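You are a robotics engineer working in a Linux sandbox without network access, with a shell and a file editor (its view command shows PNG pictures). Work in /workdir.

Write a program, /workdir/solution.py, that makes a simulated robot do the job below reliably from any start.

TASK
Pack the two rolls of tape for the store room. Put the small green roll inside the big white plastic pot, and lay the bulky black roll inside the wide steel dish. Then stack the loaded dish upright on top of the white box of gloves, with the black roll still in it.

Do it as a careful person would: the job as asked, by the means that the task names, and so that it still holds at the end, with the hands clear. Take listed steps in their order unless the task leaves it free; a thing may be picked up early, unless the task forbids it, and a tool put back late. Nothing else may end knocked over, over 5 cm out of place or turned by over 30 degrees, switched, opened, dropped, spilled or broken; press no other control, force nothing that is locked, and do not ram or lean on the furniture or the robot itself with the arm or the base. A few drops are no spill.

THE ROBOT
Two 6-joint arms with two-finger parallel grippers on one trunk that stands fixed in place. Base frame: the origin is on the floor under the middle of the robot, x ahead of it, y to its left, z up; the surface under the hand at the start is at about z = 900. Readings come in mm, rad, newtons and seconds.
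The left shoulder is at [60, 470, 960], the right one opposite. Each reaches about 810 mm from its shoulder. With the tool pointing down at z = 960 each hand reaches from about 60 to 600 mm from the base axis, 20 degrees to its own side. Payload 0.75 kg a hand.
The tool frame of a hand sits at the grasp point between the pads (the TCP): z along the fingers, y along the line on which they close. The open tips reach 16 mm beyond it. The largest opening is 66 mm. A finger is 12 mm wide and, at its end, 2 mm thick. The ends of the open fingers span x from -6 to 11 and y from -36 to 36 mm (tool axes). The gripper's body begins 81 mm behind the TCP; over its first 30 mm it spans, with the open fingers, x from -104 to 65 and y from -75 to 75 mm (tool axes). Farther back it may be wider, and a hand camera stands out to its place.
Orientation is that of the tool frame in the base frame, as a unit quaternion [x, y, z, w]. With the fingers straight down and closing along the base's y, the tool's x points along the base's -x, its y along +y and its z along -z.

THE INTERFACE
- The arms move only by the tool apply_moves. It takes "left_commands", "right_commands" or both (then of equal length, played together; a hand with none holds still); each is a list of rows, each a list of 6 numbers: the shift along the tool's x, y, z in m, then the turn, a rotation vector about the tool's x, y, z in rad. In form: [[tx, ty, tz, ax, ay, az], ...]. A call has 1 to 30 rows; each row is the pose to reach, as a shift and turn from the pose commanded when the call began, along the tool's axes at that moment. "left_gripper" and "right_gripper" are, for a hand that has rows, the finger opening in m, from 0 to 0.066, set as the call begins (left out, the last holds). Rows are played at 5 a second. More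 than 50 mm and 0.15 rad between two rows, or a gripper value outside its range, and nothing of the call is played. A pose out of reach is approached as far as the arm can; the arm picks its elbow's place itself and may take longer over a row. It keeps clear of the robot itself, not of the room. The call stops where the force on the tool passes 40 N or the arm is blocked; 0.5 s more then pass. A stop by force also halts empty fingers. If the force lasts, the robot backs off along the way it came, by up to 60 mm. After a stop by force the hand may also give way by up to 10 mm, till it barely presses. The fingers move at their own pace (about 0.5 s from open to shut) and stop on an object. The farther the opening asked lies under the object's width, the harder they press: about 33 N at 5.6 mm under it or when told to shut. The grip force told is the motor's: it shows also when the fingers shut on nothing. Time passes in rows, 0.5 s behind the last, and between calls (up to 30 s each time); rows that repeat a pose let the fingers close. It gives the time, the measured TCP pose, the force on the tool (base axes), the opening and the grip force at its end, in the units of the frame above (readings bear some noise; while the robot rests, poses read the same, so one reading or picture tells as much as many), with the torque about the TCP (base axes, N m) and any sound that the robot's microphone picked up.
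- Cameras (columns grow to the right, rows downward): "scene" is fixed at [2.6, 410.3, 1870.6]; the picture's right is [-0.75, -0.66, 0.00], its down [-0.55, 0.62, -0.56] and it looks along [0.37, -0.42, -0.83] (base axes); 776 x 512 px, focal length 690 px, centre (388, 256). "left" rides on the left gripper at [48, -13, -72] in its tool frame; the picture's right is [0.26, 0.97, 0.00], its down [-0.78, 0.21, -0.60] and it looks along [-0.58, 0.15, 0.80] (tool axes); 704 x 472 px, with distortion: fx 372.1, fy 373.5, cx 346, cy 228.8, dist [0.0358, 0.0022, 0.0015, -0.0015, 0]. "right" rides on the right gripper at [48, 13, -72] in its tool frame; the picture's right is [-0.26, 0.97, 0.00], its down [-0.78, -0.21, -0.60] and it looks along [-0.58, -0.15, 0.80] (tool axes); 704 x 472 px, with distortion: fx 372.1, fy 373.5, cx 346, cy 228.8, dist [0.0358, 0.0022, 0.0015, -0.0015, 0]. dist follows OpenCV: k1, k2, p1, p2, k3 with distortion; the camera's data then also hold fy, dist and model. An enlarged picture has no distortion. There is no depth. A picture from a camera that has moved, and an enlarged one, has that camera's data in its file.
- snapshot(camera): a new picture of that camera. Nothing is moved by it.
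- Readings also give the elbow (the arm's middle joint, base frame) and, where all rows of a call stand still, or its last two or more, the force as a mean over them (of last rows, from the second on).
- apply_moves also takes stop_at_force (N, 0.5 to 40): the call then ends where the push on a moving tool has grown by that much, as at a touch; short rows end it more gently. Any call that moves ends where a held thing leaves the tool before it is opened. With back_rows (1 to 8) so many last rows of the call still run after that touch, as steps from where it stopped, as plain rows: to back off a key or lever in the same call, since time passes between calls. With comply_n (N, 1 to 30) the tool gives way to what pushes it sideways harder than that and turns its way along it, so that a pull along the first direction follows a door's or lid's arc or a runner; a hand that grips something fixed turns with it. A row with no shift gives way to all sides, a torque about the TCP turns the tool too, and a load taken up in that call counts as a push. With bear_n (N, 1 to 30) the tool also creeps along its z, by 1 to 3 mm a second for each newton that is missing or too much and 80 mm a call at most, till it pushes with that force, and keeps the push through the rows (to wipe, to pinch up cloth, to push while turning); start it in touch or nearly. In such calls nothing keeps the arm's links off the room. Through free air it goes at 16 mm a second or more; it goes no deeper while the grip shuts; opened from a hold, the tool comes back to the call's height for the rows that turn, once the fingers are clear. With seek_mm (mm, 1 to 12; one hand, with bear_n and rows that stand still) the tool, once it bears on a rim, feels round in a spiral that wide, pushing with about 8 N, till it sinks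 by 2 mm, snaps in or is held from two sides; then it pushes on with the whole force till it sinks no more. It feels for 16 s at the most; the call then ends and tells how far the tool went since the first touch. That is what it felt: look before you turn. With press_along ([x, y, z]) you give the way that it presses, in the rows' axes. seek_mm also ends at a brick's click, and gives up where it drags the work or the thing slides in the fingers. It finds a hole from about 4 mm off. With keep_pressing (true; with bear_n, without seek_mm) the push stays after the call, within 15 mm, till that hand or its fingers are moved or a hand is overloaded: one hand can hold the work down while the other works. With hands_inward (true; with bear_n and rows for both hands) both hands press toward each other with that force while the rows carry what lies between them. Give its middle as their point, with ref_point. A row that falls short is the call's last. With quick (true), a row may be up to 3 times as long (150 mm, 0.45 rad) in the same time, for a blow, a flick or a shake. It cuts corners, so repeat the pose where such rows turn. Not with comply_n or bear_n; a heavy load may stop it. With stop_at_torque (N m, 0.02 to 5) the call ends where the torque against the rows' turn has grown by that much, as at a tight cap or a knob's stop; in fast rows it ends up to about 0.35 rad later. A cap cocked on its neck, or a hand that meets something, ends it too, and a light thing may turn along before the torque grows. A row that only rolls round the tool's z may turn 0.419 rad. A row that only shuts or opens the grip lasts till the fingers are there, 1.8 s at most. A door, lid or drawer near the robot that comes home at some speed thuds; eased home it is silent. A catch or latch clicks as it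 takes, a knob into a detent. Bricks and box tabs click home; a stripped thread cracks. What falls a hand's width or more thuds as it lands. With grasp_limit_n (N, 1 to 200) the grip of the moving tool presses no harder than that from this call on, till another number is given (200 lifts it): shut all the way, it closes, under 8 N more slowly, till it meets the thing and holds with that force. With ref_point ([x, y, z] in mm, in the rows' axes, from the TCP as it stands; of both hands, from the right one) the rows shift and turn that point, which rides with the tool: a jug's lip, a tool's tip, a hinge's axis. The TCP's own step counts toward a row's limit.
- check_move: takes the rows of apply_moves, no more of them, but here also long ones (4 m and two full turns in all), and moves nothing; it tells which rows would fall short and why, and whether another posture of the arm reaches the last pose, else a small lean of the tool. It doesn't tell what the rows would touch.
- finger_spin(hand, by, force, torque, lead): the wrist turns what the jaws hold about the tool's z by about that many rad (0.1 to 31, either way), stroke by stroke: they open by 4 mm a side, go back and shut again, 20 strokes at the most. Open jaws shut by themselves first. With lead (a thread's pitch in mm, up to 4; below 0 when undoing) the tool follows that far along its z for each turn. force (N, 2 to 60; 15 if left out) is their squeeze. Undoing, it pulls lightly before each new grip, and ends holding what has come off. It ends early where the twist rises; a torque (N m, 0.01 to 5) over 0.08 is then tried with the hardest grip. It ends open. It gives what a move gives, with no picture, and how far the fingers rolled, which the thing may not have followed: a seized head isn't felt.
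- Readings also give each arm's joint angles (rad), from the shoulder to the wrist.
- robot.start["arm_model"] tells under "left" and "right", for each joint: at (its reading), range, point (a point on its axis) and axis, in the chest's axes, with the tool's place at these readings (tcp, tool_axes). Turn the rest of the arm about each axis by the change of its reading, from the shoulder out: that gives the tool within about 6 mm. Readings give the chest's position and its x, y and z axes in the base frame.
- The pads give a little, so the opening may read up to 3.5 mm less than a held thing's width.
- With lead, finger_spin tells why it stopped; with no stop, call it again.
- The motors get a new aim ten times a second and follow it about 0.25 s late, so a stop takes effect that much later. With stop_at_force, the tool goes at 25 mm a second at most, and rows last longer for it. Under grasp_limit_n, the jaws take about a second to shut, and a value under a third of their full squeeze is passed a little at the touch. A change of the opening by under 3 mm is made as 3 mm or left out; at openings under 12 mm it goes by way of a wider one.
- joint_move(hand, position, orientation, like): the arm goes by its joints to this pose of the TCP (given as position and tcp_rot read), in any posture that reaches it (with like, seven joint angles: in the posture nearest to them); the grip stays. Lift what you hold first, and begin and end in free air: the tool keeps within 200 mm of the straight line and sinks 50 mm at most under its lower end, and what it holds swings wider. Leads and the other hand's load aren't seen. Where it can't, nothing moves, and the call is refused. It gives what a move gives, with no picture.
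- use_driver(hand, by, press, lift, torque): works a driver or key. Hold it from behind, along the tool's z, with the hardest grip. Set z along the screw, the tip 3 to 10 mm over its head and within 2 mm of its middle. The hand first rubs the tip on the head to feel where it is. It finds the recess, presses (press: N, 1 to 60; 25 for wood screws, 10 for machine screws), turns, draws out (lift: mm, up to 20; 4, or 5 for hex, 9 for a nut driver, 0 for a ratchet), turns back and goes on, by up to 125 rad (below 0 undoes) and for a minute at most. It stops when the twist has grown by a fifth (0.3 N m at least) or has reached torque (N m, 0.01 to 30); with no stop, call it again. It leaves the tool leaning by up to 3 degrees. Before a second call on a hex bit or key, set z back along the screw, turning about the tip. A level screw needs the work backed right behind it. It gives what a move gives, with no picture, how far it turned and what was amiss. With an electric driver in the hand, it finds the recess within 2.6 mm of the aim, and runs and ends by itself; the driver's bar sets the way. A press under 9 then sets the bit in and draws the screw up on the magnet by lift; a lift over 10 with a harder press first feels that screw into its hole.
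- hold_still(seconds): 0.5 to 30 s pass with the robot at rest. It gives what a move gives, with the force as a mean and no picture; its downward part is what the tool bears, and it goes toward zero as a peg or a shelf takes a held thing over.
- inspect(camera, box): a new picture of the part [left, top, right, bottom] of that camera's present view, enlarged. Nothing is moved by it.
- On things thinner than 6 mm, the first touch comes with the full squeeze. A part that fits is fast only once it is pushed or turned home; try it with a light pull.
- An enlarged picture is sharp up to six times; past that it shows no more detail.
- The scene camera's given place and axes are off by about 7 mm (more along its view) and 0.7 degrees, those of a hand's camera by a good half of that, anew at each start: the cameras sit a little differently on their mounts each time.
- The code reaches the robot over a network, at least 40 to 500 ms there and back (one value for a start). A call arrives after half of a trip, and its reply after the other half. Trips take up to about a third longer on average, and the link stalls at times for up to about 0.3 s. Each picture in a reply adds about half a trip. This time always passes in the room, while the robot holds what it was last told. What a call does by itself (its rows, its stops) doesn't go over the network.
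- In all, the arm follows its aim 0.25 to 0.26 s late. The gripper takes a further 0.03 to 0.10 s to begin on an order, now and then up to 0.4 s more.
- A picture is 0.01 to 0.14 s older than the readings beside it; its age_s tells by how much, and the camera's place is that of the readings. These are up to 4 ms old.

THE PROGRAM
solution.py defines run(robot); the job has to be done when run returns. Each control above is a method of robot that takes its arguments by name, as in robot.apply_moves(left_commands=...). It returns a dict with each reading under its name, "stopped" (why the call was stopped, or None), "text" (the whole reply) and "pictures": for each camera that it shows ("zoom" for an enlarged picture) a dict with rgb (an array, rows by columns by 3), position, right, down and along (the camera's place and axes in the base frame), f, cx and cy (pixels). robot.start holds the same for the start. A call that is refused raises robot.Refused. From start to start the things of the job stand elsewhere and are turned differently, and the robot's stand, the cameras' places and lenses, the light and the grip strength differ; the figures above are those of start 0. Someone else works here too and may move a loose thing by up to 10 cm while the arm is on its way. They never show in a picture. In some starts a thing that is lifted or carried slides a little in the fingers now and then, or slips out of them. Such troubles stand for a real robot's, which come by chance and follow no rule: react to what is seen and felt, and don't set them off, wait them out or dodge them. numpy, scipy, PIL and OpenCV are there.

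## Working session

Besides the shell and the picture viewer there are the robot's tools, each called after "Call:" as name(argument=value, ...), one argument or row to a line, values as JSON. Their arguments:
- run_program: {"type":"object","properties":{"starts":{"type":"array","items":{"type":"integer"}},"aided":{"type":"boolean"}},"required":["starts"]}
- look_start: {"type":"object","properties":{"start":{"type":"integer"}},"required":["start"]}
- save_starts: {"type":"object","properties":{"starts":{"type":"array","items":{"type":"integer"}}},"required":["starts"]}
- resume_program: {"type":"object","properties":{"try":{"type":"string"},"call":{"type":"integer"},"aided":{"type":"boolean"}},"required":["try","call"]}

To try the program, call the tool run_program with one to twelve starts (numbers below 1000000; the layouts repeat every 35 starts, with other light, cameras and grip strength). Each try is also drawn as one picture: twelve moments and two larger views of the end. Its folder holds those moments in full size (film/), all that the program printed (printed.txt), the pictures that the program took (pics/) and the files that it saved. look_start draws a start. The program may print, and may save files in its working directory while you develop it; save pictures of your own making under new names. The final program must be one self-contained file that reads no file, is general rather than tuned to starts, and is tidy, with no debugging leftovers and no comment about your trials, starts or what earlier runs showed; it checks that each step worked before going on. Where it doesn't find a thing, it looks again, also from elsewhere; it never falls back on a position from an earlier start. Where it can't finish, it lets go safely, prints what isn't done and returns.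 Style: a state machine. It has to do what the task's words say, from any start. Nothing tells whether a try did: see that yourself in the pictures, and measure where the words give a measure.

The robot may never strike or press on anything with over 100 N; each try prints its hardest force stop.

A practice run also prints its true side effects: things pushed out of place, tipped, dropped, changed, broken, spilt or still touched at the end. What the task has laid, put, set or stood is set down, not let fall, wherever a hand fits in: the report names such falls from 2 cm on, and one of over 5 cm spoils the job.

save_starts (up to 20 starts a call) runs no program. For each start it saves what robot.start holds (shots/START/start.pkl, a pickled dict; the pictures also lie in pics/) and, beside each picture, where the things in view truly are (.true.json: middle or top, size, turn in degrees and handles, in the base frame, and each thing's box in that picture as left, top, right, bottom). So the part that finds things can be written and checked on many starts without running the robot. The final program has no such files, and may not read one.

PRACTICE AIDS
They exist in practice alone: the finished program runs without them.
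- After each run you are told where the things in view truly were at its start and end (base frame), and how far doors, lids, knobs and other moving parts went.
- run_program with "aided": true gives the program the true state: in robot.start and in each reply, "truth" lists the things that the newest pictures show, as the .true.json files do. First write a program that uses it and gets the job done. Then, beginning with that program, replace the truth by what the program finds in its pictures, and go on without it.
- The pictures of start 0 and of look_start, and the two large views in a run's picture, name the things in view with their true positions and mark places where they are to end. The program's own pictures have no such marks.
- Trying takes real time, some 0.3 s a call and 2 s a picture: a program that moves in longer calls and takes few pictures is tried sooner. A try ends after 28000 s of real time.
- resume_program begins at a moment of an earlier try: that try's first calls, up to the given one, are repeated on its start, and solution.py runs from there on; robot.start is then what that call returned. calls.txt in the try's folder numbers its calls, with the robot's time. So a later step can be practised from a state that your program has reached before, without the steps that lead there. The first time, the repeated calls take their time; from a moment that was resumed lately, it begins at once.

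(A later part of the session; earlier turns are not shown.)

```bash
cd /workdir && cp -r src dev/src_059 && cat src/a_head.py src/f_job.py
```

```text
"""Pack two rolls of tape: green into the pot, black into the dish, the dish onto the glove box.

Units are mm and degrees in the base frame.  Things are found by fitting their known shapes to
edges in the pictures: coarsely with the scene camera, finely with the camera of the working hand.
"""
from contextlib import suppress
from copy import copy
from dataclasses import dataclass, replace
from enum import Enum, auto
from functools import cached_property
from itertools import product

import cv2
import numpy as np
from scipy.optimize import least_squares
from scipy.spatial.transform import Rotation as Rot

UP = np.array([0.0, 0.0, 1.0])
BENCH_Z = 900.0
OPEN = 66.0


def pairwise(items):
    return zip(items, items[1:])


def unit(v):
    return v / np.linalg.norm(v, axis=-1, keepdims=True)


def heading(degrees):
    a = np.radians(degrees)
    return np.stack([np.cos(a), np.sin(a), np.zeros_like(a)], axis=-1)


def bearing(v):
    return float(np.degrees(np.arctan2(v[1], v[0])))


def apart(a, b):
    """Horizontal distance."""
    return np.linalg.norm(np.asarray(a)[..., :2] - np.asarray(b)[..., :2], axis=-1)


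def angle_between(a, b):
    return float(np.degrees(np.arccos(np.clip(unit(a) @ unit(b), -1, 1))))


def turn_onto(a, b):
    """The shortest rotation that takes direction a to direction b."""
    axis = np.cross(unit(a), unit(b))
    return Rot.from_rotvec(axis / (np.linalg.norm(axis) + 1e-12) * np.radians(angle_between(a, b)))


def yaw(degrees):
    return Rot.from_euler("z", degrees, degrees=True)


class Trouble(Exception):
    """A step has not worked; the text tells what was seen or felt."""


# ----------------------------------------------------------------------------- state machine

class State(Enum):
    SURVEY = auto()
    SEARCH = auto()
    PREVIEW = auto()
    PICK = auto()
    CARRY = auto()
    AIM = auto()
    SET_DOWN = auto()
    CHECK = auto()
    RECOVER = auto()
    PUT_BACK = auto()
    ABANDON = auto()
    FINISH = auto()
    END = auto()


LOOKOUTS = [(220, 330), (220, 150), (330, 150), (330, 330), (440, 330), (440, 150)]
TRIES_FOR_AN_ERRAND = 8


class Job:
    """Works through the errands in their order.  Each state's method returns the next state."""

    def __init__(self, robot):
        self.link = Link(robot)
        self.arms = [Arm(self.link, name) for name in ("left", "right")]
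        self.bench = Bench(self.link, self.arms)
        self.errands = [GreenIntoPot(), BlackIntoDish(), DishOntoBox()]
        self.pot_aside = PotAside()
        self.done = set()
        self.setbacks = {errand: 0 for errand in (*self.errands, self.pot_aside)}
        self.errand, self.arm = self.errands[0], self.arms[0]
        self.stance = self.load = self.origin = self.doubted = None

    def run(self):
        state = State.SURVEY
        while state is not State.END:
            try:
                state = getattr(self, state.name.lower())()
            except Trouble as trouble:
                print(f"While {self.errand.words}: {trouble}.")
                self.setbacks[self.errand] += 1
                if self.setbacks[self.errand] < TRIES_FOR_AN_ERRAND + 4:
                    state = State.RECOVER
                else:
                    state = State.END if state in (State.ABANDON, State.FINISH) else State.ABANDON
        missing = [errand.words for errand in self.errands if errand not in self.done]
        print("Not done: " + "; ".join(missing) + "." if missing else "All done.")

    @property
    def planner(self):
        return Planner(self.bench, self.arm)

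    # The states.

    def survey(self):
        """Clear the scene camera's view, see where everything is, and take up the first errand left."""
        _, black, dish = self.errands
        if not self.bench.first_seen:
            self.bench.refresh(self.loose_things())
        self.park()
        self.bench.refresh(self.loose_things())
        self.bench.map_clutter()
        if not self.bench.dish_loaded:
            self.done -= {black, dish}
            self.bench.packed = False
        left = [e for e in self.errands if e not in self.done and self.setbacks[e] < TRIES_FOR_AN_ERRAND]
        if not left or (left[0] is dish and black not in self.done):
            return State.END
        self.errand = left[0]
        if not {self.errand.thing, self.errand.target} <= set(self.bench.places):
            return State.SEARCH
        self.arm = min(self.arms, key=lambda arm: Planner(self.bench, arm).picking(self.errand)[0])
        return State.CHECK if self.errand.seems_done(self.bench) else State.PREVIEW

    def search(self):
        """Look with the hands for what the scene camera has not found."""
        errand, places = self.errand, self.bench.places
        self.setbacks[errand] += 1
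        arms = sorted(self.arms, key=lambda arm: apart(arm.shoulder, places[errand.target].foot)
                      if errand.target in places else 0)
        self.arm = arms[0]
        if errand.target is POT and POT in places and self.see_green_in_pot():
            self.done.add(errand)
            return State.SURVEY
        for self.arm in arms:
            for x, y in LOOKOUTS:
                self.arm.travel(self.arm.within_reach(Pose(np.array([x, y * self.arm.side, CRUISE_Z + 110]), DOWN)))
                self.discover([shape for shape in (errand.thing, errand.target) if shape not in places])
                if {errand.thing, errand.target} <= set(places):
                    return State.SURVEY
            self.park()
        self.setbacks[errand] += 1
        raise Trouble("a thing is nowhere to be seen")

    def preview(self):
        """Measure a landmark with the empty hand, and bring the scene camera into line with that hand."""
        errand = self.errand
        _, picking, leaving = self.planner.picking(errand)
        for shape, stance in ((errand.thing, picking), (errand.target, leaving)):
            if shape is errand.landmark or (shape is errand.target and not self.scene_vouches_for(shape)):
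                self.bench.pair(shape, self.look_at(shape, errand.grip.rotation(stance)))
        return State.CHECK if errand.seems_done(self.bench) else State.PICK

    def pick(self):
        """Look from afar and from close by, pinch the thing's wall, and lift it a little."""
        arm, errand, grip = self.arm, self.errand, self.errand.grip
        _, self.stance, _ = self.planner.picking(errand)
        place = self.look_at(errand.thing, grip.rotation(self.stance))
        self.bench.refresh([shape for shape in self.loose_things() if shape not in errand.carried])
        self.require(errand.target)
        cost, self.stance, _ = self.planner.picking(errand)
        if cost > CRAMPED and self.can_make_room():
            self.errand = self.pot_aside
            return State.PICK
        if cost > IMPOSSIBLE:
            raise Trouble(f"the {errand.thing.name} is out of reach")
        self.bench.failed_grasps.append(grip.pose(place, self.stance))
        arm.travel(grip.pose(place, self.stance, grip.depth + 30))
        place = self.measure(errand.thing, 14)
        if place is None:
            raise Trouble(f"the {errand.thing.name} is no longer under the hand")

        entry = grip.pose(place, self.stance, grip.depth + 14)
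        arm.move(entry, step=6.0, gap=grip.entry_gap)
        arm.settle(entry)
        place = place.moved(self.last_look(errand.carried[-1]))
        *way_in, pinch = (grip.pose(place, self.stance, off) for off in (grip.depth + 3, grip.depth - 6, 7, 0))
        if not arm.feel_way([*way_in, pinch], grip.back(self.stance)):
            arm.settle(pinch)
        elif arm.pose.position[2] > pinch.position[2] + 8:
            raise Trouble(f"a finger has met the top of the {errand.thing.name}")
        arm.set_gap(0.0)
        if not grip.holds(arm.gap):
            raise Trouble(f"the fingers have not closed on the wall of the {errand.thing.name}")

        self.origin, self.bench.failed_grasps = place, []
        self.stance = replace(self.stance, held=pinch.place_in_tool(place))
        errand.picked_at(self.bench, place)
        self.load = np.vstack([pinch.to_tool(self.bench.places[s].to_base(s.hull)) for s in errand.carried])
        self.bench.forget(*errand.carried)
        for _ in range(3):
            if arm.pose.position[2] < pinch.position[2] + 18:
                arm.move(pinch.moved(38 * UP), step=6.0)
        self.require_hold()
        return State.PUT_BACK if errand is self.pot_aside else State.CARRY

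    def carry(self):
        """Bring the load to the target, so far aside that the hand's camera can see past it."""
        errand = self.errand
        self.see_hold()
        self.watch_with_load(self.loose_things())
        cost, self.stance = self.planner.placing(errand, self.stance, self.load)
        if cost > IMPOSSIBLE:
            raise Trouble(f"the {errand.target.name} is out of reach")
        self.step_aside(0.33)
        return State.AIM

    def aim(self):
        """Make sure that the target has stayed in its place, and line the load up with it.

        If neither camera sees it, the load is put back for a clear look, but only once for the same place.
        """
        errand, places = self.errand, self.bench.places
        before = places[errand.target]
        self.see_hold()
        seen = self.see_target()
        if not seen:
            self.step_aside(0.6)
            seen = self.see_target()
        if not seen and not (self.doubted and apart(self.doubted.foot, before.foot) < 20):
            self.doubted = before
            raise Trouble(f"the {errand.target.name} is not seen under the hand")
        if apart(before.foot, places[errand.target].foot) > 20:
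            self.setbacks[errand] += 1
            return State.CARRY if self.setbacks[errand] < TRIES_FOR_AN_ERRAND else State.RECOVER
        hover = self.hover()
        self.convey(hover)
        self.arm.settle(hover)
        return State.SET_DOWN

    def set_down(self):
        """Lower the load till it is borne, let go, and draw the fingers out."""
        arm, errand, target = self.arm, self.errand, self.bench.places[self.errand.target]
        over, final = self.hover(), errand.pose(arm, target, self.stance, 0)
        descent = [errand.pose(arm, target, self.stance, height) for height in errand.descent]
        touched = arm.feel_way(descent, UP, errand.weight)
        self.require_hold()
        left = arm.pose.position[2] - final.position[2]
        if not (errand.arrived(touched, left) or (touched and self.see_roll_seated())):
            arm.move(over, step=8.0, lean=errand.may_lean)
            arm.settle(over)
            raise Trouble(f"the {errand.thing.name} has not come to rest at the height expected")
        self.let_go(errand.way_out(arm, target, self.stance))
        errand.delivered(self.bench)
        return State.CHECK

    def check(self):
        """See with the hand's camera that the thing lies where it belongs."""
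        errand = self.errand
        if self.see_green_in_pot() if errand.target is POT else self.see_dish_in_order() or self.see_dish_in_order():
            self.done.add(errand)
            self.bench.packed = self.errands[1] in self.done
            return State.FINISH if len(self.done) == len(self.errands) else State.SURVEY
        if errand.seems_done(self.bench):
            self.setbacks[errand] += 1
            return State.PICK if self.setbacks[errand] < TRIES_FOR_AN_ERRAND else State.SURVEY
        raise Trouble(f"the {errand.thing.name} is not where it belongs")

    def recover(self):
        """After a trouble, set down what the hand still holds, or free the empty hand, and begin anew."""
        arm, grip = self.arm, self.errand.grip
        self.link.call("hold_still", seconds=1.5)
        if self.load is not None and grip.holds(arm.gap):
            return State.PUT_BACK
        if self.load is not None and self.errand.thing is DISH:
            self.errand.left_at(self.bench, self.bench.below(arm.pose.to_base(self.stance.held.foot)))
        self.load = None
        if self.stance and arm.pose.position[2] < CRUISE_Z - 20:
            arm.set_gap(max(arm.gap + 6, grip.release_gap))
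            arm.move(arm.pose.moved(40 * grip.back(self.stance)), step=8.0, lean=True)
        return State.SURVEY

    def put_back(self):
        """Return the load to a free spot at or near the place where it was picked."""
        arm, errand, grip = self.arm, self.errand, self.errand.grip
        spot, self.stance = self.planner.free_spot(errand, self.origin, self.stance, self.load)
        self.convey(grip.pose(spot.moved(45 * UP), self.stance))
        arm.feel_way([grip.pose(spot.moved(h * UP), self.stance) for h in range(30, -19, -4)], UP, errand.weight)
        self.let_go([arm.pose.moved(grip.back(self.stance) * (grip.depth + 30))])
        errand.left_at(self.bench, spot)
        return State.SURVEY

    def abandon(self):
        """Out of tries, lower what the hand holds till it is borne, and let go."""
        if self.load is not None:
            here = self.arm.pose
            drop = here.to_base(self.load)[:, 2].min() - BENCH_Z
            with suppress(Trouble):
                self.arm.feel_way([here.moved(-h * UP) for h in np.arange(5, drop + 15, 5)], UP, self.errand.weight)
            self.let_go([self.arm.pose.moved(50 * UP)])
        return State.FINISH

    def finish(self):
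        self.park()
        return State.END

    # Moving.

    def park(self):
        for arm in self.arms:
            pose = Planner(self.bench, arm).parking()
            if np.linalg.norm(arm.pose.position - pose.position) > 30:
                arm.travel(pose)

    def convey(self, goal, level=None):
        """Carry the load low, and in short stages, since the soft joints would let it drift in a long one."""
        arm, errand = self.arm, self.errand
        waypoints = self.planner.route(errand, goal, self.load, level or goal.position[2])
        stages = [p for a, b in pairwise([arm.pose] + waypoints) for p in arm.line(a, b, 90.0, 60.0, errand.may_lean)]
        for stage in stages:
            if stage is stages[-1] or np.linalg.norm(stage.position - arm.pose.position) > 20:
                arm.move(stage, step=errand.speed, turn_step=5.0, lean=errand.may_lean)
        self.require_hold()

    def hover(self):
        return self.errand.pose(self.arm, self.bench.places[self.errand.target], self.stance, self.errand.hover)

    def step_aside(self, share):
        """Take the load to where the hand's camera sees a share of the target."""
        hover = self.hover()
        self.convey(self.planner.glance(self.errand, hover, self.load, self.view_past_load(), share), hover.position[2])

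    def let_go(self, way_out):
        self.arm.set_gap(max(self.errand.grip.release_gap, self.arm.gap + 6))
        self.load = None
        self.arm.move(*way_out, step=8.0)

    # Checking.

    def require(self, *shapes):
        for shape in shapes:
            if shape not in self.bench.places:
                raise Trouble(f"the {shape.name} is no longer where it was")

    def require_hold(self):
        if not self.errand.grip.holds(self.arm.gap):
            raise Trouble(f"the {self.errand.thing.name} has slipped from the fingers")

    def can_make_room(self):
        aside = self.pot_aside
        return self.errand is not aside and self.setbacks[aside] < 3 and aside.may_free(self.bench, self.errand.thing)

    # Looking.

    def loose_things(self):
        """What the scene camera can be expected to see."""
        hidden = list(self.errand.carried) if self.load is not None else []
        hidden += [GREEN] if self.errands[0] in self.done else []
        return [shape for shape in (BLACK, DISH, BOX, POT, GREEN) if shape not in hidden]

    def scene_vouches_for(self, shape):
        return self.bench.paired and shape in self.bench.refresh([shape])

    def look_at(self, shape, like):
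        """Measure a thing from above; where that fails, from another side and over a wider span."""
        self.require(shape)
        place = None
        for pose, span in zip(self.planner.viewpoints(shape, like), (50, 110, 110)):
            self.arm.travel(pose)
            place = self.measure(shape, span) or place
            if place and self.arm.camera.measured:
                break
        if place is None:
            self.bench.doubt(shape)
            raise Trouble(f"the {self.arm.name} hand does not see the {shape.name} where it was")
        if not len(self.bench.glass):
            self.bench.map_glass(self.arm.view())
        return place

    def measure(self, shape, span):
        """Fit a thing in a picture of the empty hand, and level the arm by it; gives None if it is not there.

        A loaded dish is found by way of its roll.
        """
        arm, places = self.arm, self.bench.places
        view = arm.view()
        first = BLACK if shape is DISH and self.bench.dish_loaded else shape
        fits = {first: self.spot(view, first, places[first], span)}
        if fits[first] is None:
            return None
        if first is not shape:
            fits[DISH] = self.dish_round(view, fits[BLACK], span)
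            if fits[DISH] is None:
                return None
        clear = fits[first].quality > 0.65 and fits[first].seen > 0.4
        if clear and fits[first].tilt < (4.5 if arm.levelled and first is not shape else 9.0):
            turn = arm.level_by(fits[first].up)
            fits = {s: fit.swung(turn, arm.pose.position) for s, fit in fits.items()}
        places.update(fits)
        return places[shape]

    def last_look(self, shape):
        """From just over a thing, how far it lies from its noted place."""
        place, view = self.bench.places[shape], self.arm.view()
        view = view.without(self.bench.in_front_of(shape, place, view.origin), 2)
        fit = refine(view, BLACK_FACE if shape is BLACK else shape, place, 5.0, 0.7)
        if fit.seen > 0.15 and (fit.outline < 0.4 or apart(fit.foot, place.foot) > 7):
            raise Trouble(f"the {shape.name} has moved under the hand")
        return (fit.at(shape.height) - place.at(shape.height)) * (fit.outline > 0.85 and fit.seen > 0.3)

    def spot(self, view, shape, near, span):
        """A good fit of a thing near a place, or None.  The plain dish is the easiest to mistake."""
        view = view.without(self.bench.in_front_of(shape, near, view.origin), 2)
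        place = self.arm.find(view, self.bench.looks_of(shape), near, span)
        least = 0.64 if shape is DISH else 0.5
        return place if place and place.quality > least and place.seen * place.quality > 0.13 else None

    def dish_round(self, view, roll, span):
        """The dish in which a roll has just been seen."""
        places, view = self.bench.places, view.without([roll.to_base(BLACK.hull)], 2)
        offset = (places[DISH].foot - places[BLACK].foot) * (1, 1, 0) if span < 20 else np.zeros(3)
        near = replace(roll, foot=roll.at(-DISH.floor) + offset)
        fit = locate(view, DISH, near, 4 if span < 20 else 8, 1.0, 0.5)
        if fit and fit.quality > 0.6 and fit.seen > 0.15:
            return fit
        return near if span < 20 else self.spot(view, DISH, replace(near, up=UP), 30)

    def best_on_bench(self, view, shape, candidates):
        """The best clear fit of a thing near one of some candidates, upright on the bench and in reach, or None."""
        fits = filter(None, (self.spot(view, shape, candidate, 30) for candidate in candidates))
        fits = [fit.swung(turn_onto(fit.up, UP), self.arm.pose.position) for fit in fits if fit.tilt < 9]
        fits = [fit for fit in fits if fit.quality > 0.63 and fit.foot[0] < 700 and abs(fit.foot[2] - BENCH_Z) < 22]
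        return max(fits, key=lambda fit: fit.quality, default=None)

    def discover(self, shapes):
        """Look for things in the hand's present view, and make sure of each find from close above it."""
        view, places = self.arm.view(), self.bench.places
        hints = {shape: self.best_on_bench(view, shape, survey(view, shape)) for shape in shapes}
        for shape in filter(hints.get, shapes):
            places[shape] = hints[shape]
            for pose in self.planner.viewpoints(shape, DOWN)[:1]:
                self.arm.travel(pose)
                fit = self.best_on_bench(self.arm.view(), shape, [hints[shape]])
                if fit and fit.seen > 0.6:
                    places[shape] = fit
                    self.bench.found_by_hand.add(shape)
            if shape not in self.bench.found_by_hand:
                self.bench.forget(shape)

    def see_hold(self):
        """The black roll may turn or slide in the fingers, so see how it sits there now."""
        if self.errand.thing is not BLACK:
            return
        pose, view = self.arm.pose, self.arm.view()
        before, hinge = pose.place_in_base(self.stance.held), pose.rotation.apply([0.0, 1.0, 0.0])
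        guesses = [before.swung(Rot.from_rotvec(turn * hinge, degrees=True), pose.position).moved(-sag * before.up)
                   for turn in (0, -8, 8, -16, 16, -24, 24) for sag in (0, 7)]
        fit = max((refine(view, BLACK_FACE, guess, 8.0, 10.0) for guess in guesses), key=lambda fit: fit.outline)
        changed = angle_between(fit.up, before.up) > 4 or np.linalg.norm(fit.foot - before.foot) > 4
        if changed and fit.outline > 0.85:
            self.stance = replace(self.stance, held=pose.place_in_tool(fit))
            self.load = pose.to_tool(fit.to_base(BLACK.hull))

    def view_past_load(self):
        pieces = [self.arm.pose.to_base(self.load)]
        if self.errand.thing is BLACK:
            pieces = map(self.arm.pose.place_in_base(self.stance.held).to_base, BLACK.sectors)
        view = self.arm.view().without(pieces, 4)
        view.credit_for_hidden = 0.9
        return view

    def see_target(self):
        """Tells whether the loaded hand, or else the scene camera, sees the target.

        The pot shows well enough past the load to improve the aim.
        """
        shape, places = self.errand.target, self.bench.places
        aim = places[shape]
        fit = locate(self.view_past_load(), shape, aim, 28, 4.0, 1.0, aim.turn + np.array(shape.turn_play))
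        off = apart(fit.foot, aim.foot) if fit and fit.seen > 0.1 else np.inf
        if off < self.errand.leeway and fit.quality > (0.38 if off < 15 else 0.53):
            if shape is POT:
                places[shape] = aim.moved((fit.at(POT.height) - aim.foot) * (1, 1, 0))
            return True
        return shape in self.watch_with_load([shape])

    def see_green_in_pot(self):
        pot = self.bench.places[POT]
        floor = pot.to_base(np.vstack([ring(radius, POT.floor + GREEN.height) for radius in range(10, 50, 5)]))
        for pose in self.planner.viewpoints(POT, self.arm.pose.rotation)[:3]:
            self.arm.travel(pose)
            view = self.arm.view()
            pixels = view.project(floor)
            if ((view.sample(view.tones["green"], pixels) > 0.12) & view.sees(pixels)).mean() > 0.06:
                return True
        return False

    def see_dish_in_order(self):
        self.look_at(DISH, self.arm.pose.rotation)
        return self.errand.is_done(self.bench)

    def see_roll_seated(self):
        """Tells whether the hand sees the black roll flat and at its final height, though the load has slid."""
        errand = self.errand
        if BLACK not in errand.carried:
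            return False
        height = self.bench.places[errand.target].foot[2] + errand.rest + DISH.floor * (errand.thing is DISH)
        middle = self.arm.pose.to_base(self.load).mean(axis=0)
        fit = locate(self.arm.view(), BLACK_FACE, Place(np.append(middle[:2], height), UP), 16, 8.0, 4.0)
        return bool(fit and fit.quality > 0.55 and fit.seen > 0.15 and fit.tilt < 7 and fit.foot[2] < height + 10)

    def watch_with_load(self, shapes):
        """Refresh the places with the scene camera; gives the things seen."""
        target, places = self.errand.target, self.bench.places
        before = places[target]
        seen = self.bench.refresh(shapes, [self.arm.pose.to_base(self.load)])
        self.require(target)
        if places[target] is not before and places[target].seen < 0.6:
            raise Trouble(f"the {target.name} has been moved and is half hidden")
        return seen


def run(robot):
    Job(robot).run()
```

```bash
cd /workdir && cat src/c_arm.py src/d_bench.py
```

```text
# -------------------------------------------------------------------------------------- arms

DOWN = Rot.from_quat([0.0, 1.0, 0.0, 0.0])
CRUISE_Z = BENCH_Z + 190
FRICTION = 6.0
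ROWS_IN_A_CALL = 24
TIP = np.array([3.4, 0.0, 16.0])
RAIL = np.array([(x, y, -73) for x in (-20, 20) for y in (-75, -38, 0, 38, 75)], float)
CAMERA_BLOCK = np.array([(x, y, -71) for x in (42, 63) for y in (-28, 28)], float)
HOUSING = np.array([(x, y, z) for x in (-104, -62) for y in (-24, 24) for z in (-94, -135)], float)
BODY = np.vstack([RAIL, CAMERA_BLOCK, HOUSING, ring(50, -130)[::3], ring(50, -200)[::3]])


def hand_points(gap):
    """Points on the outside of the hand, in the tool frame."""
    levels = [(3, 3, 16), (8, 13, -8), (15, 23, -30), (22, 28, -50)]
    return np.vstack([BODY, [finger_point(side, gap, s * x, y, z)
                             for x, y, z in levels for side in (-1, 1) for s in (-1, 1)]])


def rod(a, b, radius):
    ball = radius * unit(np.array([p for p in product((-1.0, 0.0, 1.0), repeat=3) if any(p)]))
    return np.vstack([a + ball, b + ball])


@dataclass(frozen=True)
class Pose:
    position: np.ndarray
    rotation: Rot

    def moved(self, shift):
        return Pose(self.position + shift, self.rotation)

    def at_height(self, height):
        return self.moved(UP * (height - self.position[2]))

    def raised_to(self, height):
        return self.at_height(max(height, self.position[2]))

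    def turn_to(self, other):
        return np.degrees((other.rotation * self.rotation.inv()).magnitude())

    def steps_to(self, other, count):
        turn = (other.rotation * self.rotation.inv()).as_rotvec()
        return [Pose(self.position + t * (other.position - self.position), Rot.from_rotvec(t * turn) * self.rotation)
                for t in np.linspace(0, 1, count + 1)[1:]]

    def to_base(self, points):
        return self.rotation.apply(points) + self.position

    def to_tool(self, points):
        return self.rotation.inv().apply(points - self.position)

    def place_in_tool(self, place):
        return Place(self.to_tool(place.foot), self.rotation.inv().apply(place.up))

    def place_in_base(self, place):
        return Place(self.to_base(place.foot), self.rotation.apply(place.up))


class Link:
    """The robot's controls together with its newest readings."""

    def __init__(self, robot):
        self.robot = robot
        self.readings = robot.start

    def call(self, control, **arguments):
        try:
            reply = getattr(self.robot, control)(**arguments)
        except self.robot.Refused as refusal:
            raise Trouble(f"{control} was refused: {refusal}") from refusal
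        if "left_position" in reply:
            self.readings = reply
        return reply


class Arm:
    """One arm.  Its poses are the readings, corrected by the skew that its camera has measured."""

    def __init__(self, link, name):
        self.link, self.name = link, name
        self.side = 1 if name == "left" else -1
        start = link.robot.start
        model = start["arm_model"][name]
        shoulder, elbow, wrist = (np.array(model["point"][k]) for k in (1, 3, 5))
        self.shoulder = shoulder + start["chest position"]
        self.upper, self.fore = np.linalg.norm(elbow - shoulder), np.linalg.norm(wrist - elbow)
        self.hand = np.linalg.norm(model["tcp"] - wrist)
        self.camera = HandCamera(self.side)
        self.camera.calibrate(start["pictures"][name])
        self.skew, self.levelled = Rot.identity(), False
        self.aim = self._read_rotation()

    def _read(self, what):
        return np.array(self.link.readings[f"{self.name}_{what}"], float)

    def _read_rotation(self):
        return Rot.from_quat(self._read("tcp_rot"))

    @property
    def pose(self):
        return Pose(self._read("position"), self.skew * self._read_rotation())

    @property
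    def gap(self):
        return float(self._read("finger_gap"))

    def view(self):
        picture = self.link.call("snapshot", camera=self.name)["pictures"][self.name]
        return self.camera.view(picture, self.pose.position, self.pose.rotation, self.gap)

    def find(self, view, shape, near, span):
        """The best fit of a thing in a view of the hand's camera, whose tilt and height are not quite known."""
        here, fits = self.pose.position, []
        tilts = [Rot.from_rotvec((3 if self.levelled else 4.5) * s, degrees=True) for s in SPOKES[::12]]

        def merit(fit):
            upright = fit.swung(turn_onto(fit.up, UP), here)
            return fit.quality - 0.01 * np.clip(abs(upright.foot[2] - near.foot[2]) - 3, 0, 15)

        for rise, tilt in product((0, -8, 8), [Rot.identity(), *tilts]):
            guess = near.moved(rise * UP).swung(tilt, here)
            fit = locate(view, shape, guess, span, 12.0, 5.0, near.turn + np.array(shape.turn_play))
            if fit:
                fits += [fit, refine(view, shape, refine(view, shape, fit, 12.0, 5.0, reach=10.0), 12.0, 5.0)]
                if max(map(merit, fits)) > 0.85:
                    break
        return max(fits, key=merit, default=None)

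    def level_by(self, up):
        """Correct the skew by a direction just seen that is known to be upward; gives the correction."""
        turn = turn_onto(up, UP)
        self.skew, self.levelled = turn * self.skew, True
        return turn

    def posture(self, pose):
        """Shoulder-to-wrist distance, bend of the wrist, roll of the hand, elbow and wrist for a pose."""
        _, across, axis = (self.skew.as_matrix().T @ pose.rotation.as_matrix()).T
        wrist = pose.position - self.hand * axis
        distance = np.linalg.norm(wrist - self.shoulder)
        line = (wrist - self.shoulder) / distance
        run = min((distance ** 2 + self.upper ** 2 - self.fore ** 2) / (2 * distance), self.upper)
        elbow = self.shoulder + run * line + np.sqrt(self.upper ** 2 - run ** 2) * unit(UP - line[2] * line)
        hinge = unit(np.cross(wrist - elbow, axis))
        roll = np.degrees(np.arctan2(np.cross(hinge, across) @ axis, hinge @ across))
        return distance, angle_between(wrist - elbow, axis), roll, elbow, wrist

    def roll(self, pose):
        return self.posture(pose)[2]

    def solids(self, pose):
        """Convex pieces that cover the arm in a pose."""
        *_, elbow, wrist = self.posture(pose)
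        return [rod(self.shoulder, elbow, 50), rod(elbow, wrist, 55), rod(wrist, pose.to_base(-110 * UP), 50),
                pose.to_base(np.vstack([HOUSING, RAIL - 25 * UP, RAIL])),
                pose.to_base(np.vstack([CAMERA_BLOCK, CAMERA_BLOCK - 35 * UP])),
                pose.to_base(np.vstack(finger_solids(self.gap)))]

    def slack(self, pose, most_roll=168.0):
        """How far a pose lies inside the arm's limits: 25 is ample, and below 0 it is outside.

        The elbow has to stay well bent, since friction reads as a great force along a stretched arm.
        """
        distance, bend, roll, _, _ = self.posture(pose)
        return min(0.35 * (self.upper + self.fore - 10 - distance), distance - 170,
                   3 * (123 - bend), 3 * (bend - 15), 3 * (most_roll - abs(roll)))

    def leaned(self, rotation, towards, degrees):
        """A rotation of the hand, with the fingers tipped away from the shoulder and towards a point."""
        return Rot.from_rotvec(unit(np.cross(towards - self.shoulder, UP)) * degrees, degrees=True) * rotation

    def within_reach(self, pose):
        """The pose, with the hand leaning as far as it takes to reach it."""
        best, most = pose, -np.inf
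        for lean in range(0, 61, 3):
            trial = Pose(pose.position, self.leaned(pose.rotation, pose.position, lean))
            slack = self.slack(trial, most_roll=np.inf)
            if slack > most:
                best, most = trial, slack
            if most > 20:
                break
        return best

    def between(self, a, b, count, lean):
        """Poses from a to b on a straight line, with the hand rolling the way that its joint allows.

        A hand that may lean keeps the direction of its lean as it rolls.  Any other turns about the
        vertical, so that its load stays level.
        """
        tips, turns = [], []
        for pose in (a, b):
            tip = turn_onto(-UP, pose.rotation.apply(UP))
            turn = bearing((tip.inv() * pose.rotation).apply([-1.0, 0, 0]))
            natural = bearing(pose.position - self.shoulder) - self.roll(pose)
            turns.append(natural + (turn - natural + 180) % 360 - 180)
            tips.append((tip if lean else yaw(-turn) * tip * yaw(turn)).as_rotvec())
        poses = []
        for t in np.linspace(0, 1, count + 1)[1:]:
            tip, turn = Rot.from_rotvec((1 - t) * tips[0] + t * tips[1]), yaw((1 - t) * turns[0] + t * turns[1])
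            poses.append(Pose((1 - t) * a.position + t * b.position, (tip * turn if lean else turn * tip) * DOWN))
        return poses

    def line(self, a, b, step, turn_step, lean):
        """Poses from a to b, no more than a step and a turn apart."""
        turn = sum(p.turn_to(q) for p, q in pairwise([a] + self.between(a, b, 4, lean)))
        count = 1 + int(max(np.linalg.norm(b.position - a.position) / step, turn / turn_step))
        poses = self.between(a, b, count, lean)
        if lean:
            poses = [self.within_reach(p) for p in poses[:-1]] + [b]
        return [pose for p, q in pairwise([a] + poses) for pose in p.steps_to(q, 1 + int(p.turn_to(q) / turn_step))]

    def play(self, poses, gap=None):
        """Send poses as rows, each as a change from the pose now read, which makes up for the soft joints."""
        here = self.pose
        for first in range(0, len(poses), ROWS_IN_A_CALL):
            chunk = poses[first:first + ROWS_IN_A_CALL]
            turns = [self.skew.inv() * p.rotation * here.rotation.inv() * self.skew for p in chunk]
            rows = [[*(self.aim.inv().apply(p.position - here.position) / 1000),
                     *self.aim.inv().apply(turn.as_rotvec())] for p, turn in zip(chunk, turns)]
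            arguments = {f"{self.name}_commands": [[float(v) for v in row] for row in rows]}
            if gap is not None:
                arguments[f"{self.name}_gripper"] = min(gap, OPEN) / 1000
            stopped = self.link.call("apply_moves", **arguments)["stopped"]
            self.aim, here = turns[-1] * self.aim, chunk[-1]
            if stopped or (self.aim * self._read_rotation().inv()).magnitude() > np.radians(5):
                self.aim = self._read_rotation()
            if stopped:
                raise Trouble(f"the {self.name} arm was stopped: {stopped}")

    def move(self, *targets, step=30.0, turn_step=7.0, gap=None, lean=False):
        poses = [self.pose]
        for target in targets:
            poses += self.line(poses[-1], target, step, turn_step, lean)
        self.play(poses[1:] + poses[-1:], gap)

    def travel(self, goal):
        """Take the empty hand to a pose, above all that stands on the bench and round the shoulder, and open it."""
        if self.pose.position[2] < CRUISE_Z - 20:
            self.move(self.within_reach(self.pose.raised_to(CRUISE_Z)), step=18.0, lean=True)
        waypoints = [self.within_reach(goal.raised_to(CRUISE_Z))]
        swings = [bearing(pose.position - self.shoulder) for pose in (self.pose, goal)]
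        if np.ptp(swings) > 80:
            middle = self.between(self.pose, waypoints[0], 2, lean=True)[0]
            wide = self.shoulder + 280 * heading(np.mean(swings))
            waypoints.insert(0, middle.moved((wide - middle.position) * (1, 1, 0)))
        self.move(*waypoints, step=35.0, gap=OPEN, lean=True)
        if goal.position[2] < CRUISE_Z:
            self.move(goal, step=15.0, lean=True)

    def settle(self, target):
        for _ in range(4):
            if np.linalg.norm(self.pose.position - target.position) < 1.5:
                break
            self.move(target, step=4.0, turn_step=2.0)

    def feel_way(self, poses, back, weight=0.0):
        """Go through poses that lead against the direction back; tells whether a touch has ended that.

        Friction shows as force too and may stall the hand for a moment.  So a touch is a push far
        beyond the usual one, or a lesser push that holds the hand back twice over.
        """
        pushes = [FRICTION - weight]
        for pose in poses:
            usual = max(np.median(pushes), pushes[0])
            for _ in range(2):
                self.move(pose, step=5.0, turn_step=2.0)
                push, lag = self._read("ft_force") @ back, (self.pose.position - pose.position) @ back
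                if push > usual + 10:
                    return True
                if push < usual + 3 or lag < 1.5:
                    break
            else:
                return True
            pushes.append(push)
        return False

    def set_gap(self, gap):
        self.play([self.pose] * 6, gap)


# ------------------------------------------------------------------------------------- bench

WORK_AREA = np.array([(x, y, BENCH_Z + 20) for x in range(260, 661, 50) for y in range(-480, 481, 60)])


class Bench:
    """Where the things are, kept up to date with the scene camera.

    That camera's mounting is uncertain, so it is shifted till it agrees with the working hand.
    """

    def __init__(self, link, arms):
        self.link, self.arms = link, arms
        self.places = {}
        self.in_scene, self.first_seen, self.found_by_hand = {}, {}, set()
        self.not_there, self.failed_grasps = [], []
        self.shift, self.paired, self.packed = np.zeros(3), False, False
        self.clutter = self.glass = np.zeros((0, 4))
        self.scene = View(link.robot.start["pictures"]["scene"])

    @property
    def dish_loaded(self):
        roll, dish = self.places.get(BLACK), self.places.get(DISH)
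        return bool(roll and dish and apart(roll.foot, dish.foot) < 60)

    def on_box(self, place, along=BOX.length / 2, across=BOX.width / 2, rise=25):
        """Tells whether a place lies within some distances of the middle of the box's top."""
        box = self.places.get(BOX)
        offset = box.rotation.inv().apply(place.foot - box.at(BOX.height)) if box else np.inf
        return (np.abs(offset) < (along, across, rise)).all()

    def below(self, point):
        """Where a thing would stand if it fell straight down from a point."""
        place = Place(point, UP).standing_at(BENCH_Z + BOX.height)
        return place if self.on_box(place) else place.standing_at(BENCH_Z)

    def looks_of(self, shape):
        return BLACK_FACE if shape is BLACK and self.dish_loaded else shape

    def forget(self, *shapes):
        for shape in shapes:
            self.places.pop(shape, None)
            self.in_scene.pop(shape, None)
            self.found_by_hand.discard(shape)

    def columns(self, without=()):
        """The known things as upright cylinders."""
        columns = [np.zeros((0, 4))]
        for shape, place in self.places.items():
            if shape not in without:
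                middles = place.to_base(shape.columns[:, :3] * (1, 1, 0))
                columns.append(np.column_stack([middles[:, :2], shape.columns[:, 2],
                                                place.foot[2] + shape.columns[:, 3]]))
        return np.vstack(columns)

    def in_front_of(self, shape, place, eye):
        """The other things that may hide part of a thing from an eye."""
        def distance(s, p):
            return np.linalg.norm(p.at(s.height) - eye)

        return [p.to_base(s.hull) for s, p in self.places.items()
                if s is not shape and (s, shape) != (DISH, BLACK) and place.foot[2] < p.foot[2] + s.height - 15
                and (distance(s, p) < distance(shape, place) or (s, shape) == (BLACK, DISH))]

    def pair(self, shape, by_hand):
        """Shift the scene camera, and all that it has seen, so that it sees a thing where the hand does.

        Unless the camera sees the thing at this moment, a wide difference means that the thing was moved.
        """
        in_view = shape in self.refresh([shape])
        if shape in self.in_scene:
            error = (by_hand.foot - self.in_scene[shape].foot) * (1, 1, 0)
            if np.linalg.norm(self.shift + error) < 48 and (in_view or not self.paired or np.linalg.norm(error) < 22):
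                self.shift, self.paired = self.shift + error, True
                self.in_scene, self.first_seen = ({s: p.moved(error) for s, p in places.items()}
                                                  for places in (self.in_scene, self.first_seen))
                self.clutter, self.glass = self.clutter + (*error, 0), self.glass + (*error, 0)
                self.places.update(self.in_scene)
            else:
                del self.in_scene[shape]
        self.places[shape] = by_hand

    def refresh(self, shapes, load=()):
        """Check that things are still in their places and search for those that are not; gives those seen."""
        self.scene = View(self.link.call("snapshot", camera="scene")["pictures"]["scene"])
        self.scene.origin += self.shift
        robot = [solid for arm in self.arms for solid in arm.solids(arm.pose)] + list(load)
        seen = []
        for shape in shapes:
            if self._sight(robot, shape):
                seen.append(shape)
            self._keep_packed(seen)
        if self.dish_loaded and self.places[BLACK] is self.in_scene.get(BLACK):
            floor = self.places[DISH].foot[2] + DISH.floor
            self.places[BLACK] = self.in_scene[BLACK] = self._along_sight(self.places[BLACK], BLACK, floor)
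        return seen

    def map_clutter(self):
        """Find what else stands about.  In front of the nearest thing, the bench's edge would pass for clutter."""
        view = self.scene.without([solid for arm in self.arms for solid in arm.solids(arm.pose)], 20)
        front = min([400.0] + [place.foot[0] for place in self.places.values()])
        self.clutter = clutter(self._without_known(view), front)
        self.map_glass(view)

    def map_glass(self, view):
        view = self._without_known(view)
        for place in survey(view, BEAKER):
            fit = locate(view, BEAKER, place, 6, 4.0, 1.0)
            if fit and fit.quality > 0.6 and fit.seen > 0.25 and self._has_room(BEAKER, fit):
                self.glass = BEAKER.columns + (*fit.at(BEAKER.height)[:2], 0, BENCH_Z)
                return

    def hidden_by(self, arm, pose):
        """The share of the work area and of the known things that an arm would hide from the scene camera."""
        points = np.vstack([WORK_AREA, *(place.to_base(shape.hull) for shape, place in self.places.items())])
        return 1 - self.scene.without(arm.solids(pose), 25).sees(self.scene.project(points)).mean()

    def _sight(self, robot, shape):
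        """Bring the place of one thing up to date; tells whether the scene camera sees it there."""
        known = self.in_scene.get(shape) or self.places.get(shape)
        fit = known and self._fit(self.scene, robot, shape, known, 10 if shape in self.in_scene else 30)
        if not (fit and fit.quality > 0.55 and fit.seen > 0.3):
            fit = self._search(robot, shape, known)
        if not fit:
            if known and self._should_show(robot, shape, known):
                self.forget(shape)
            return False
        if not known or fit.seen > 0.6 or (fit.quality > 0.7 and apart(fit.foot, known.foot) > 30):
            self._note(shape, fit)
            return True
        return apart(fit.foot, known.foot) <= 15

    def _keep_packed(self, seen):
        """Once the roll is packed in the dish, either tells where the other is, until a hand sees otherwise."""
        guides = {BLACK, DISH} & set(seen) or {BLACK, DISH} & set(self.places)
        if not self.packed or self.dish_loaded or len(guides) != 1:
            return
        self.forget(*{BLACK, DISH} - guides)
        if DISH in guides:
            self.places[BLACK] = self.places[DISH].moved(DISH.floor * UP)
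        else:
            level = BENCH_Z + BOX.height * (self.places[BLACK].foot[2] > BENCH_Z + 40)
            self.places[DISH] = self._along_sight(self.places[BLACK], BLACK, level + DISH.floor).standing_at(level)

    def _without_known(self, view):
        return view.without([place.to_base(shape.hull) for shape, place in self.places.items()], 8)

    def _masked(self, view, robot, shape, place):
        return view.without(robot, 8 if self.paired else 15).without(self.in_front_of(shape, place, view.origin), 2)

    def _should_show(self, robot, shape, place):
        """Tells whether the scene camera would see a thing that has stayed in its place."""
        if shape in self.found_by_hand or (shape is BOX and any(map(self.on_box, self.places.values()))):
            return False
        view = self._masked(self.scene, robot, shape, place)
        return view.sees(view.project(place.to_base(shape.hull[shape.hull[:, 2] > 0]))).mean() > 0.7

    def _fit(self, view, robot, shape, near, span):
        fit = locate(self._masked(view, robot, shape, near), self.looks_of(shape), replace(near, up=UP), span, 4.0, 0.7)
        return fit and self._along_sight(replace(fit, up=UP), shape, near.foot[2])

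    def _along_sight(self, place, shape, height):
        """The place that looks the same to the scene camera, but stands at another height."""
        sight = place.at(shape.height) - self.scene.origin
        return place.moved(sight * (height - place.foot[2]) / sight[2])

    def _zoom(self, shape, place):
        pixels = self.scene.project(place.to_base(shape.hull))
        size = np.array(self.scene.usable.shape[::-1])
        half = size * min(max(0.75 * (np.ptp(pixels, axis=0) / size).max(), 0.09), 0.45)
        middle = np.clip((pixels.min(axis=0) + pixels.max(axis=0)) / 2, half, size - half)
        box = [int(v) for v in (*(middle - half), *(middle + half))]
        view = View(self.link.call("inspect", camera="scene", box=box)["pictures"]["zoom"], self.scene.white)
        view.origin += self.shift
        return view

    def _has_room(self, shape, place):
        """Tells whether a candidate keeps clear of the known things on its own level."""
        nested = (BLACK, DISH) if shape in (BLACK, DISH) else (shape,)
        stacked = [s for s, p in self.places.items() if abs(p.foot[2] - place.foot[2]) > 40]
        return room(place.at(15)[None], self.columns(without=(*nested, *stacked)))[0] > 0.5 * shape.radius

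    def _search(self, robot, shape, known):
        """Look for a thing all over the bench and on the box, and make sure of it in an enlarged picture."""
        view, candidates = self.scene.without(robot, 8), []
        if shape is DISH and BLACK in self.places:
            view = view.without([self.places[BLACK].to_base(BLACK.hull)], 2)
        for height in [BENCH_Z] + [BENCH_Z + BOX.height] * (shape in (GREEN, BLACK, DISH)):
            for place in survey(view, BLACK_FACE if shape is BLACK else shape, height):
                place = self._resting(shape, place)
                if place and self._has_room(shape, place):
                    candidates.append(self._fit(self.scene, robot, shape, place, 6))
        best = None
        for place in sorted(filter(None, candidates), key=lambda p: -p.quality)[:3]:
            if place.quality > 0.3 and not (best and best.quality > 0.72):
                fit = self._fit(self._zoom(shape, place), robot, shape, place, 10)
                if fit and self._credible(shape, fit, known) and not (best and best.quality > fit.quality):
                    best = fit
        return best

    def _credible(self, shape, fit, known):
        """A fit has to be a better one far from the known place, half hidden, or where a hand has looked in vain."""
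        in_vain = any(s is shape and apart(p.foot, fit.foot) < 25 for s, p in self.not_there)
        unlikely = apart(known.foot, fit.foot) > 150 if known else fit.seen < 0.5
        return fit.seen > 0.3 and fit.quality > (0.75 if in_vain or unlikely else 0.58)

    def doubt(self, shape):
        """A hand has looked for a thing in vain, so drop its place, and distrust a weak fit there from now on."""
        place = self.places[shape]
        if place is self.in_scene.get(shape) and place.quality < 0.75:
            self.not_there.append((shape, place))
        if shape in (BLACK, DISH) and self.dish_loaded:
            self.forget(BLACK, DISH)
            self.packed = False
        self.forget(shape)

    def _resting(self, shape, place):
        """A candidate at the height of what would bear it there, or None where it would float."""
        if shape is BLACK and DISH in self.places:
            inside = self._along_sight(place, shape, self.places[DISH].foot[2] + DISH.floor)
            if apart(inside.foot, self.places[DISH].foot) < 20:
                return inside
        borne = place.foot[2] < BENCH_Z + 20 or self.on_box(place, BOX.length / 2 - 20, BOX.width / 2 - 20)
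        return place if borne else None

    def _note(self, shape, fit):
        self.first_seen.setdefault(shape, fit)
        self.found_by_hand.discard(shape)
        before = self.in_scene.get(shape) or self.places.get(shape)
        if shape not in self.in_scene or apart(fit.foot, before.foot) > 6:
            self.in_scene[shape] = fit
        if before is None or apart(fit.foot, before.foot) > 6:
            self.places[shape] = fit
```

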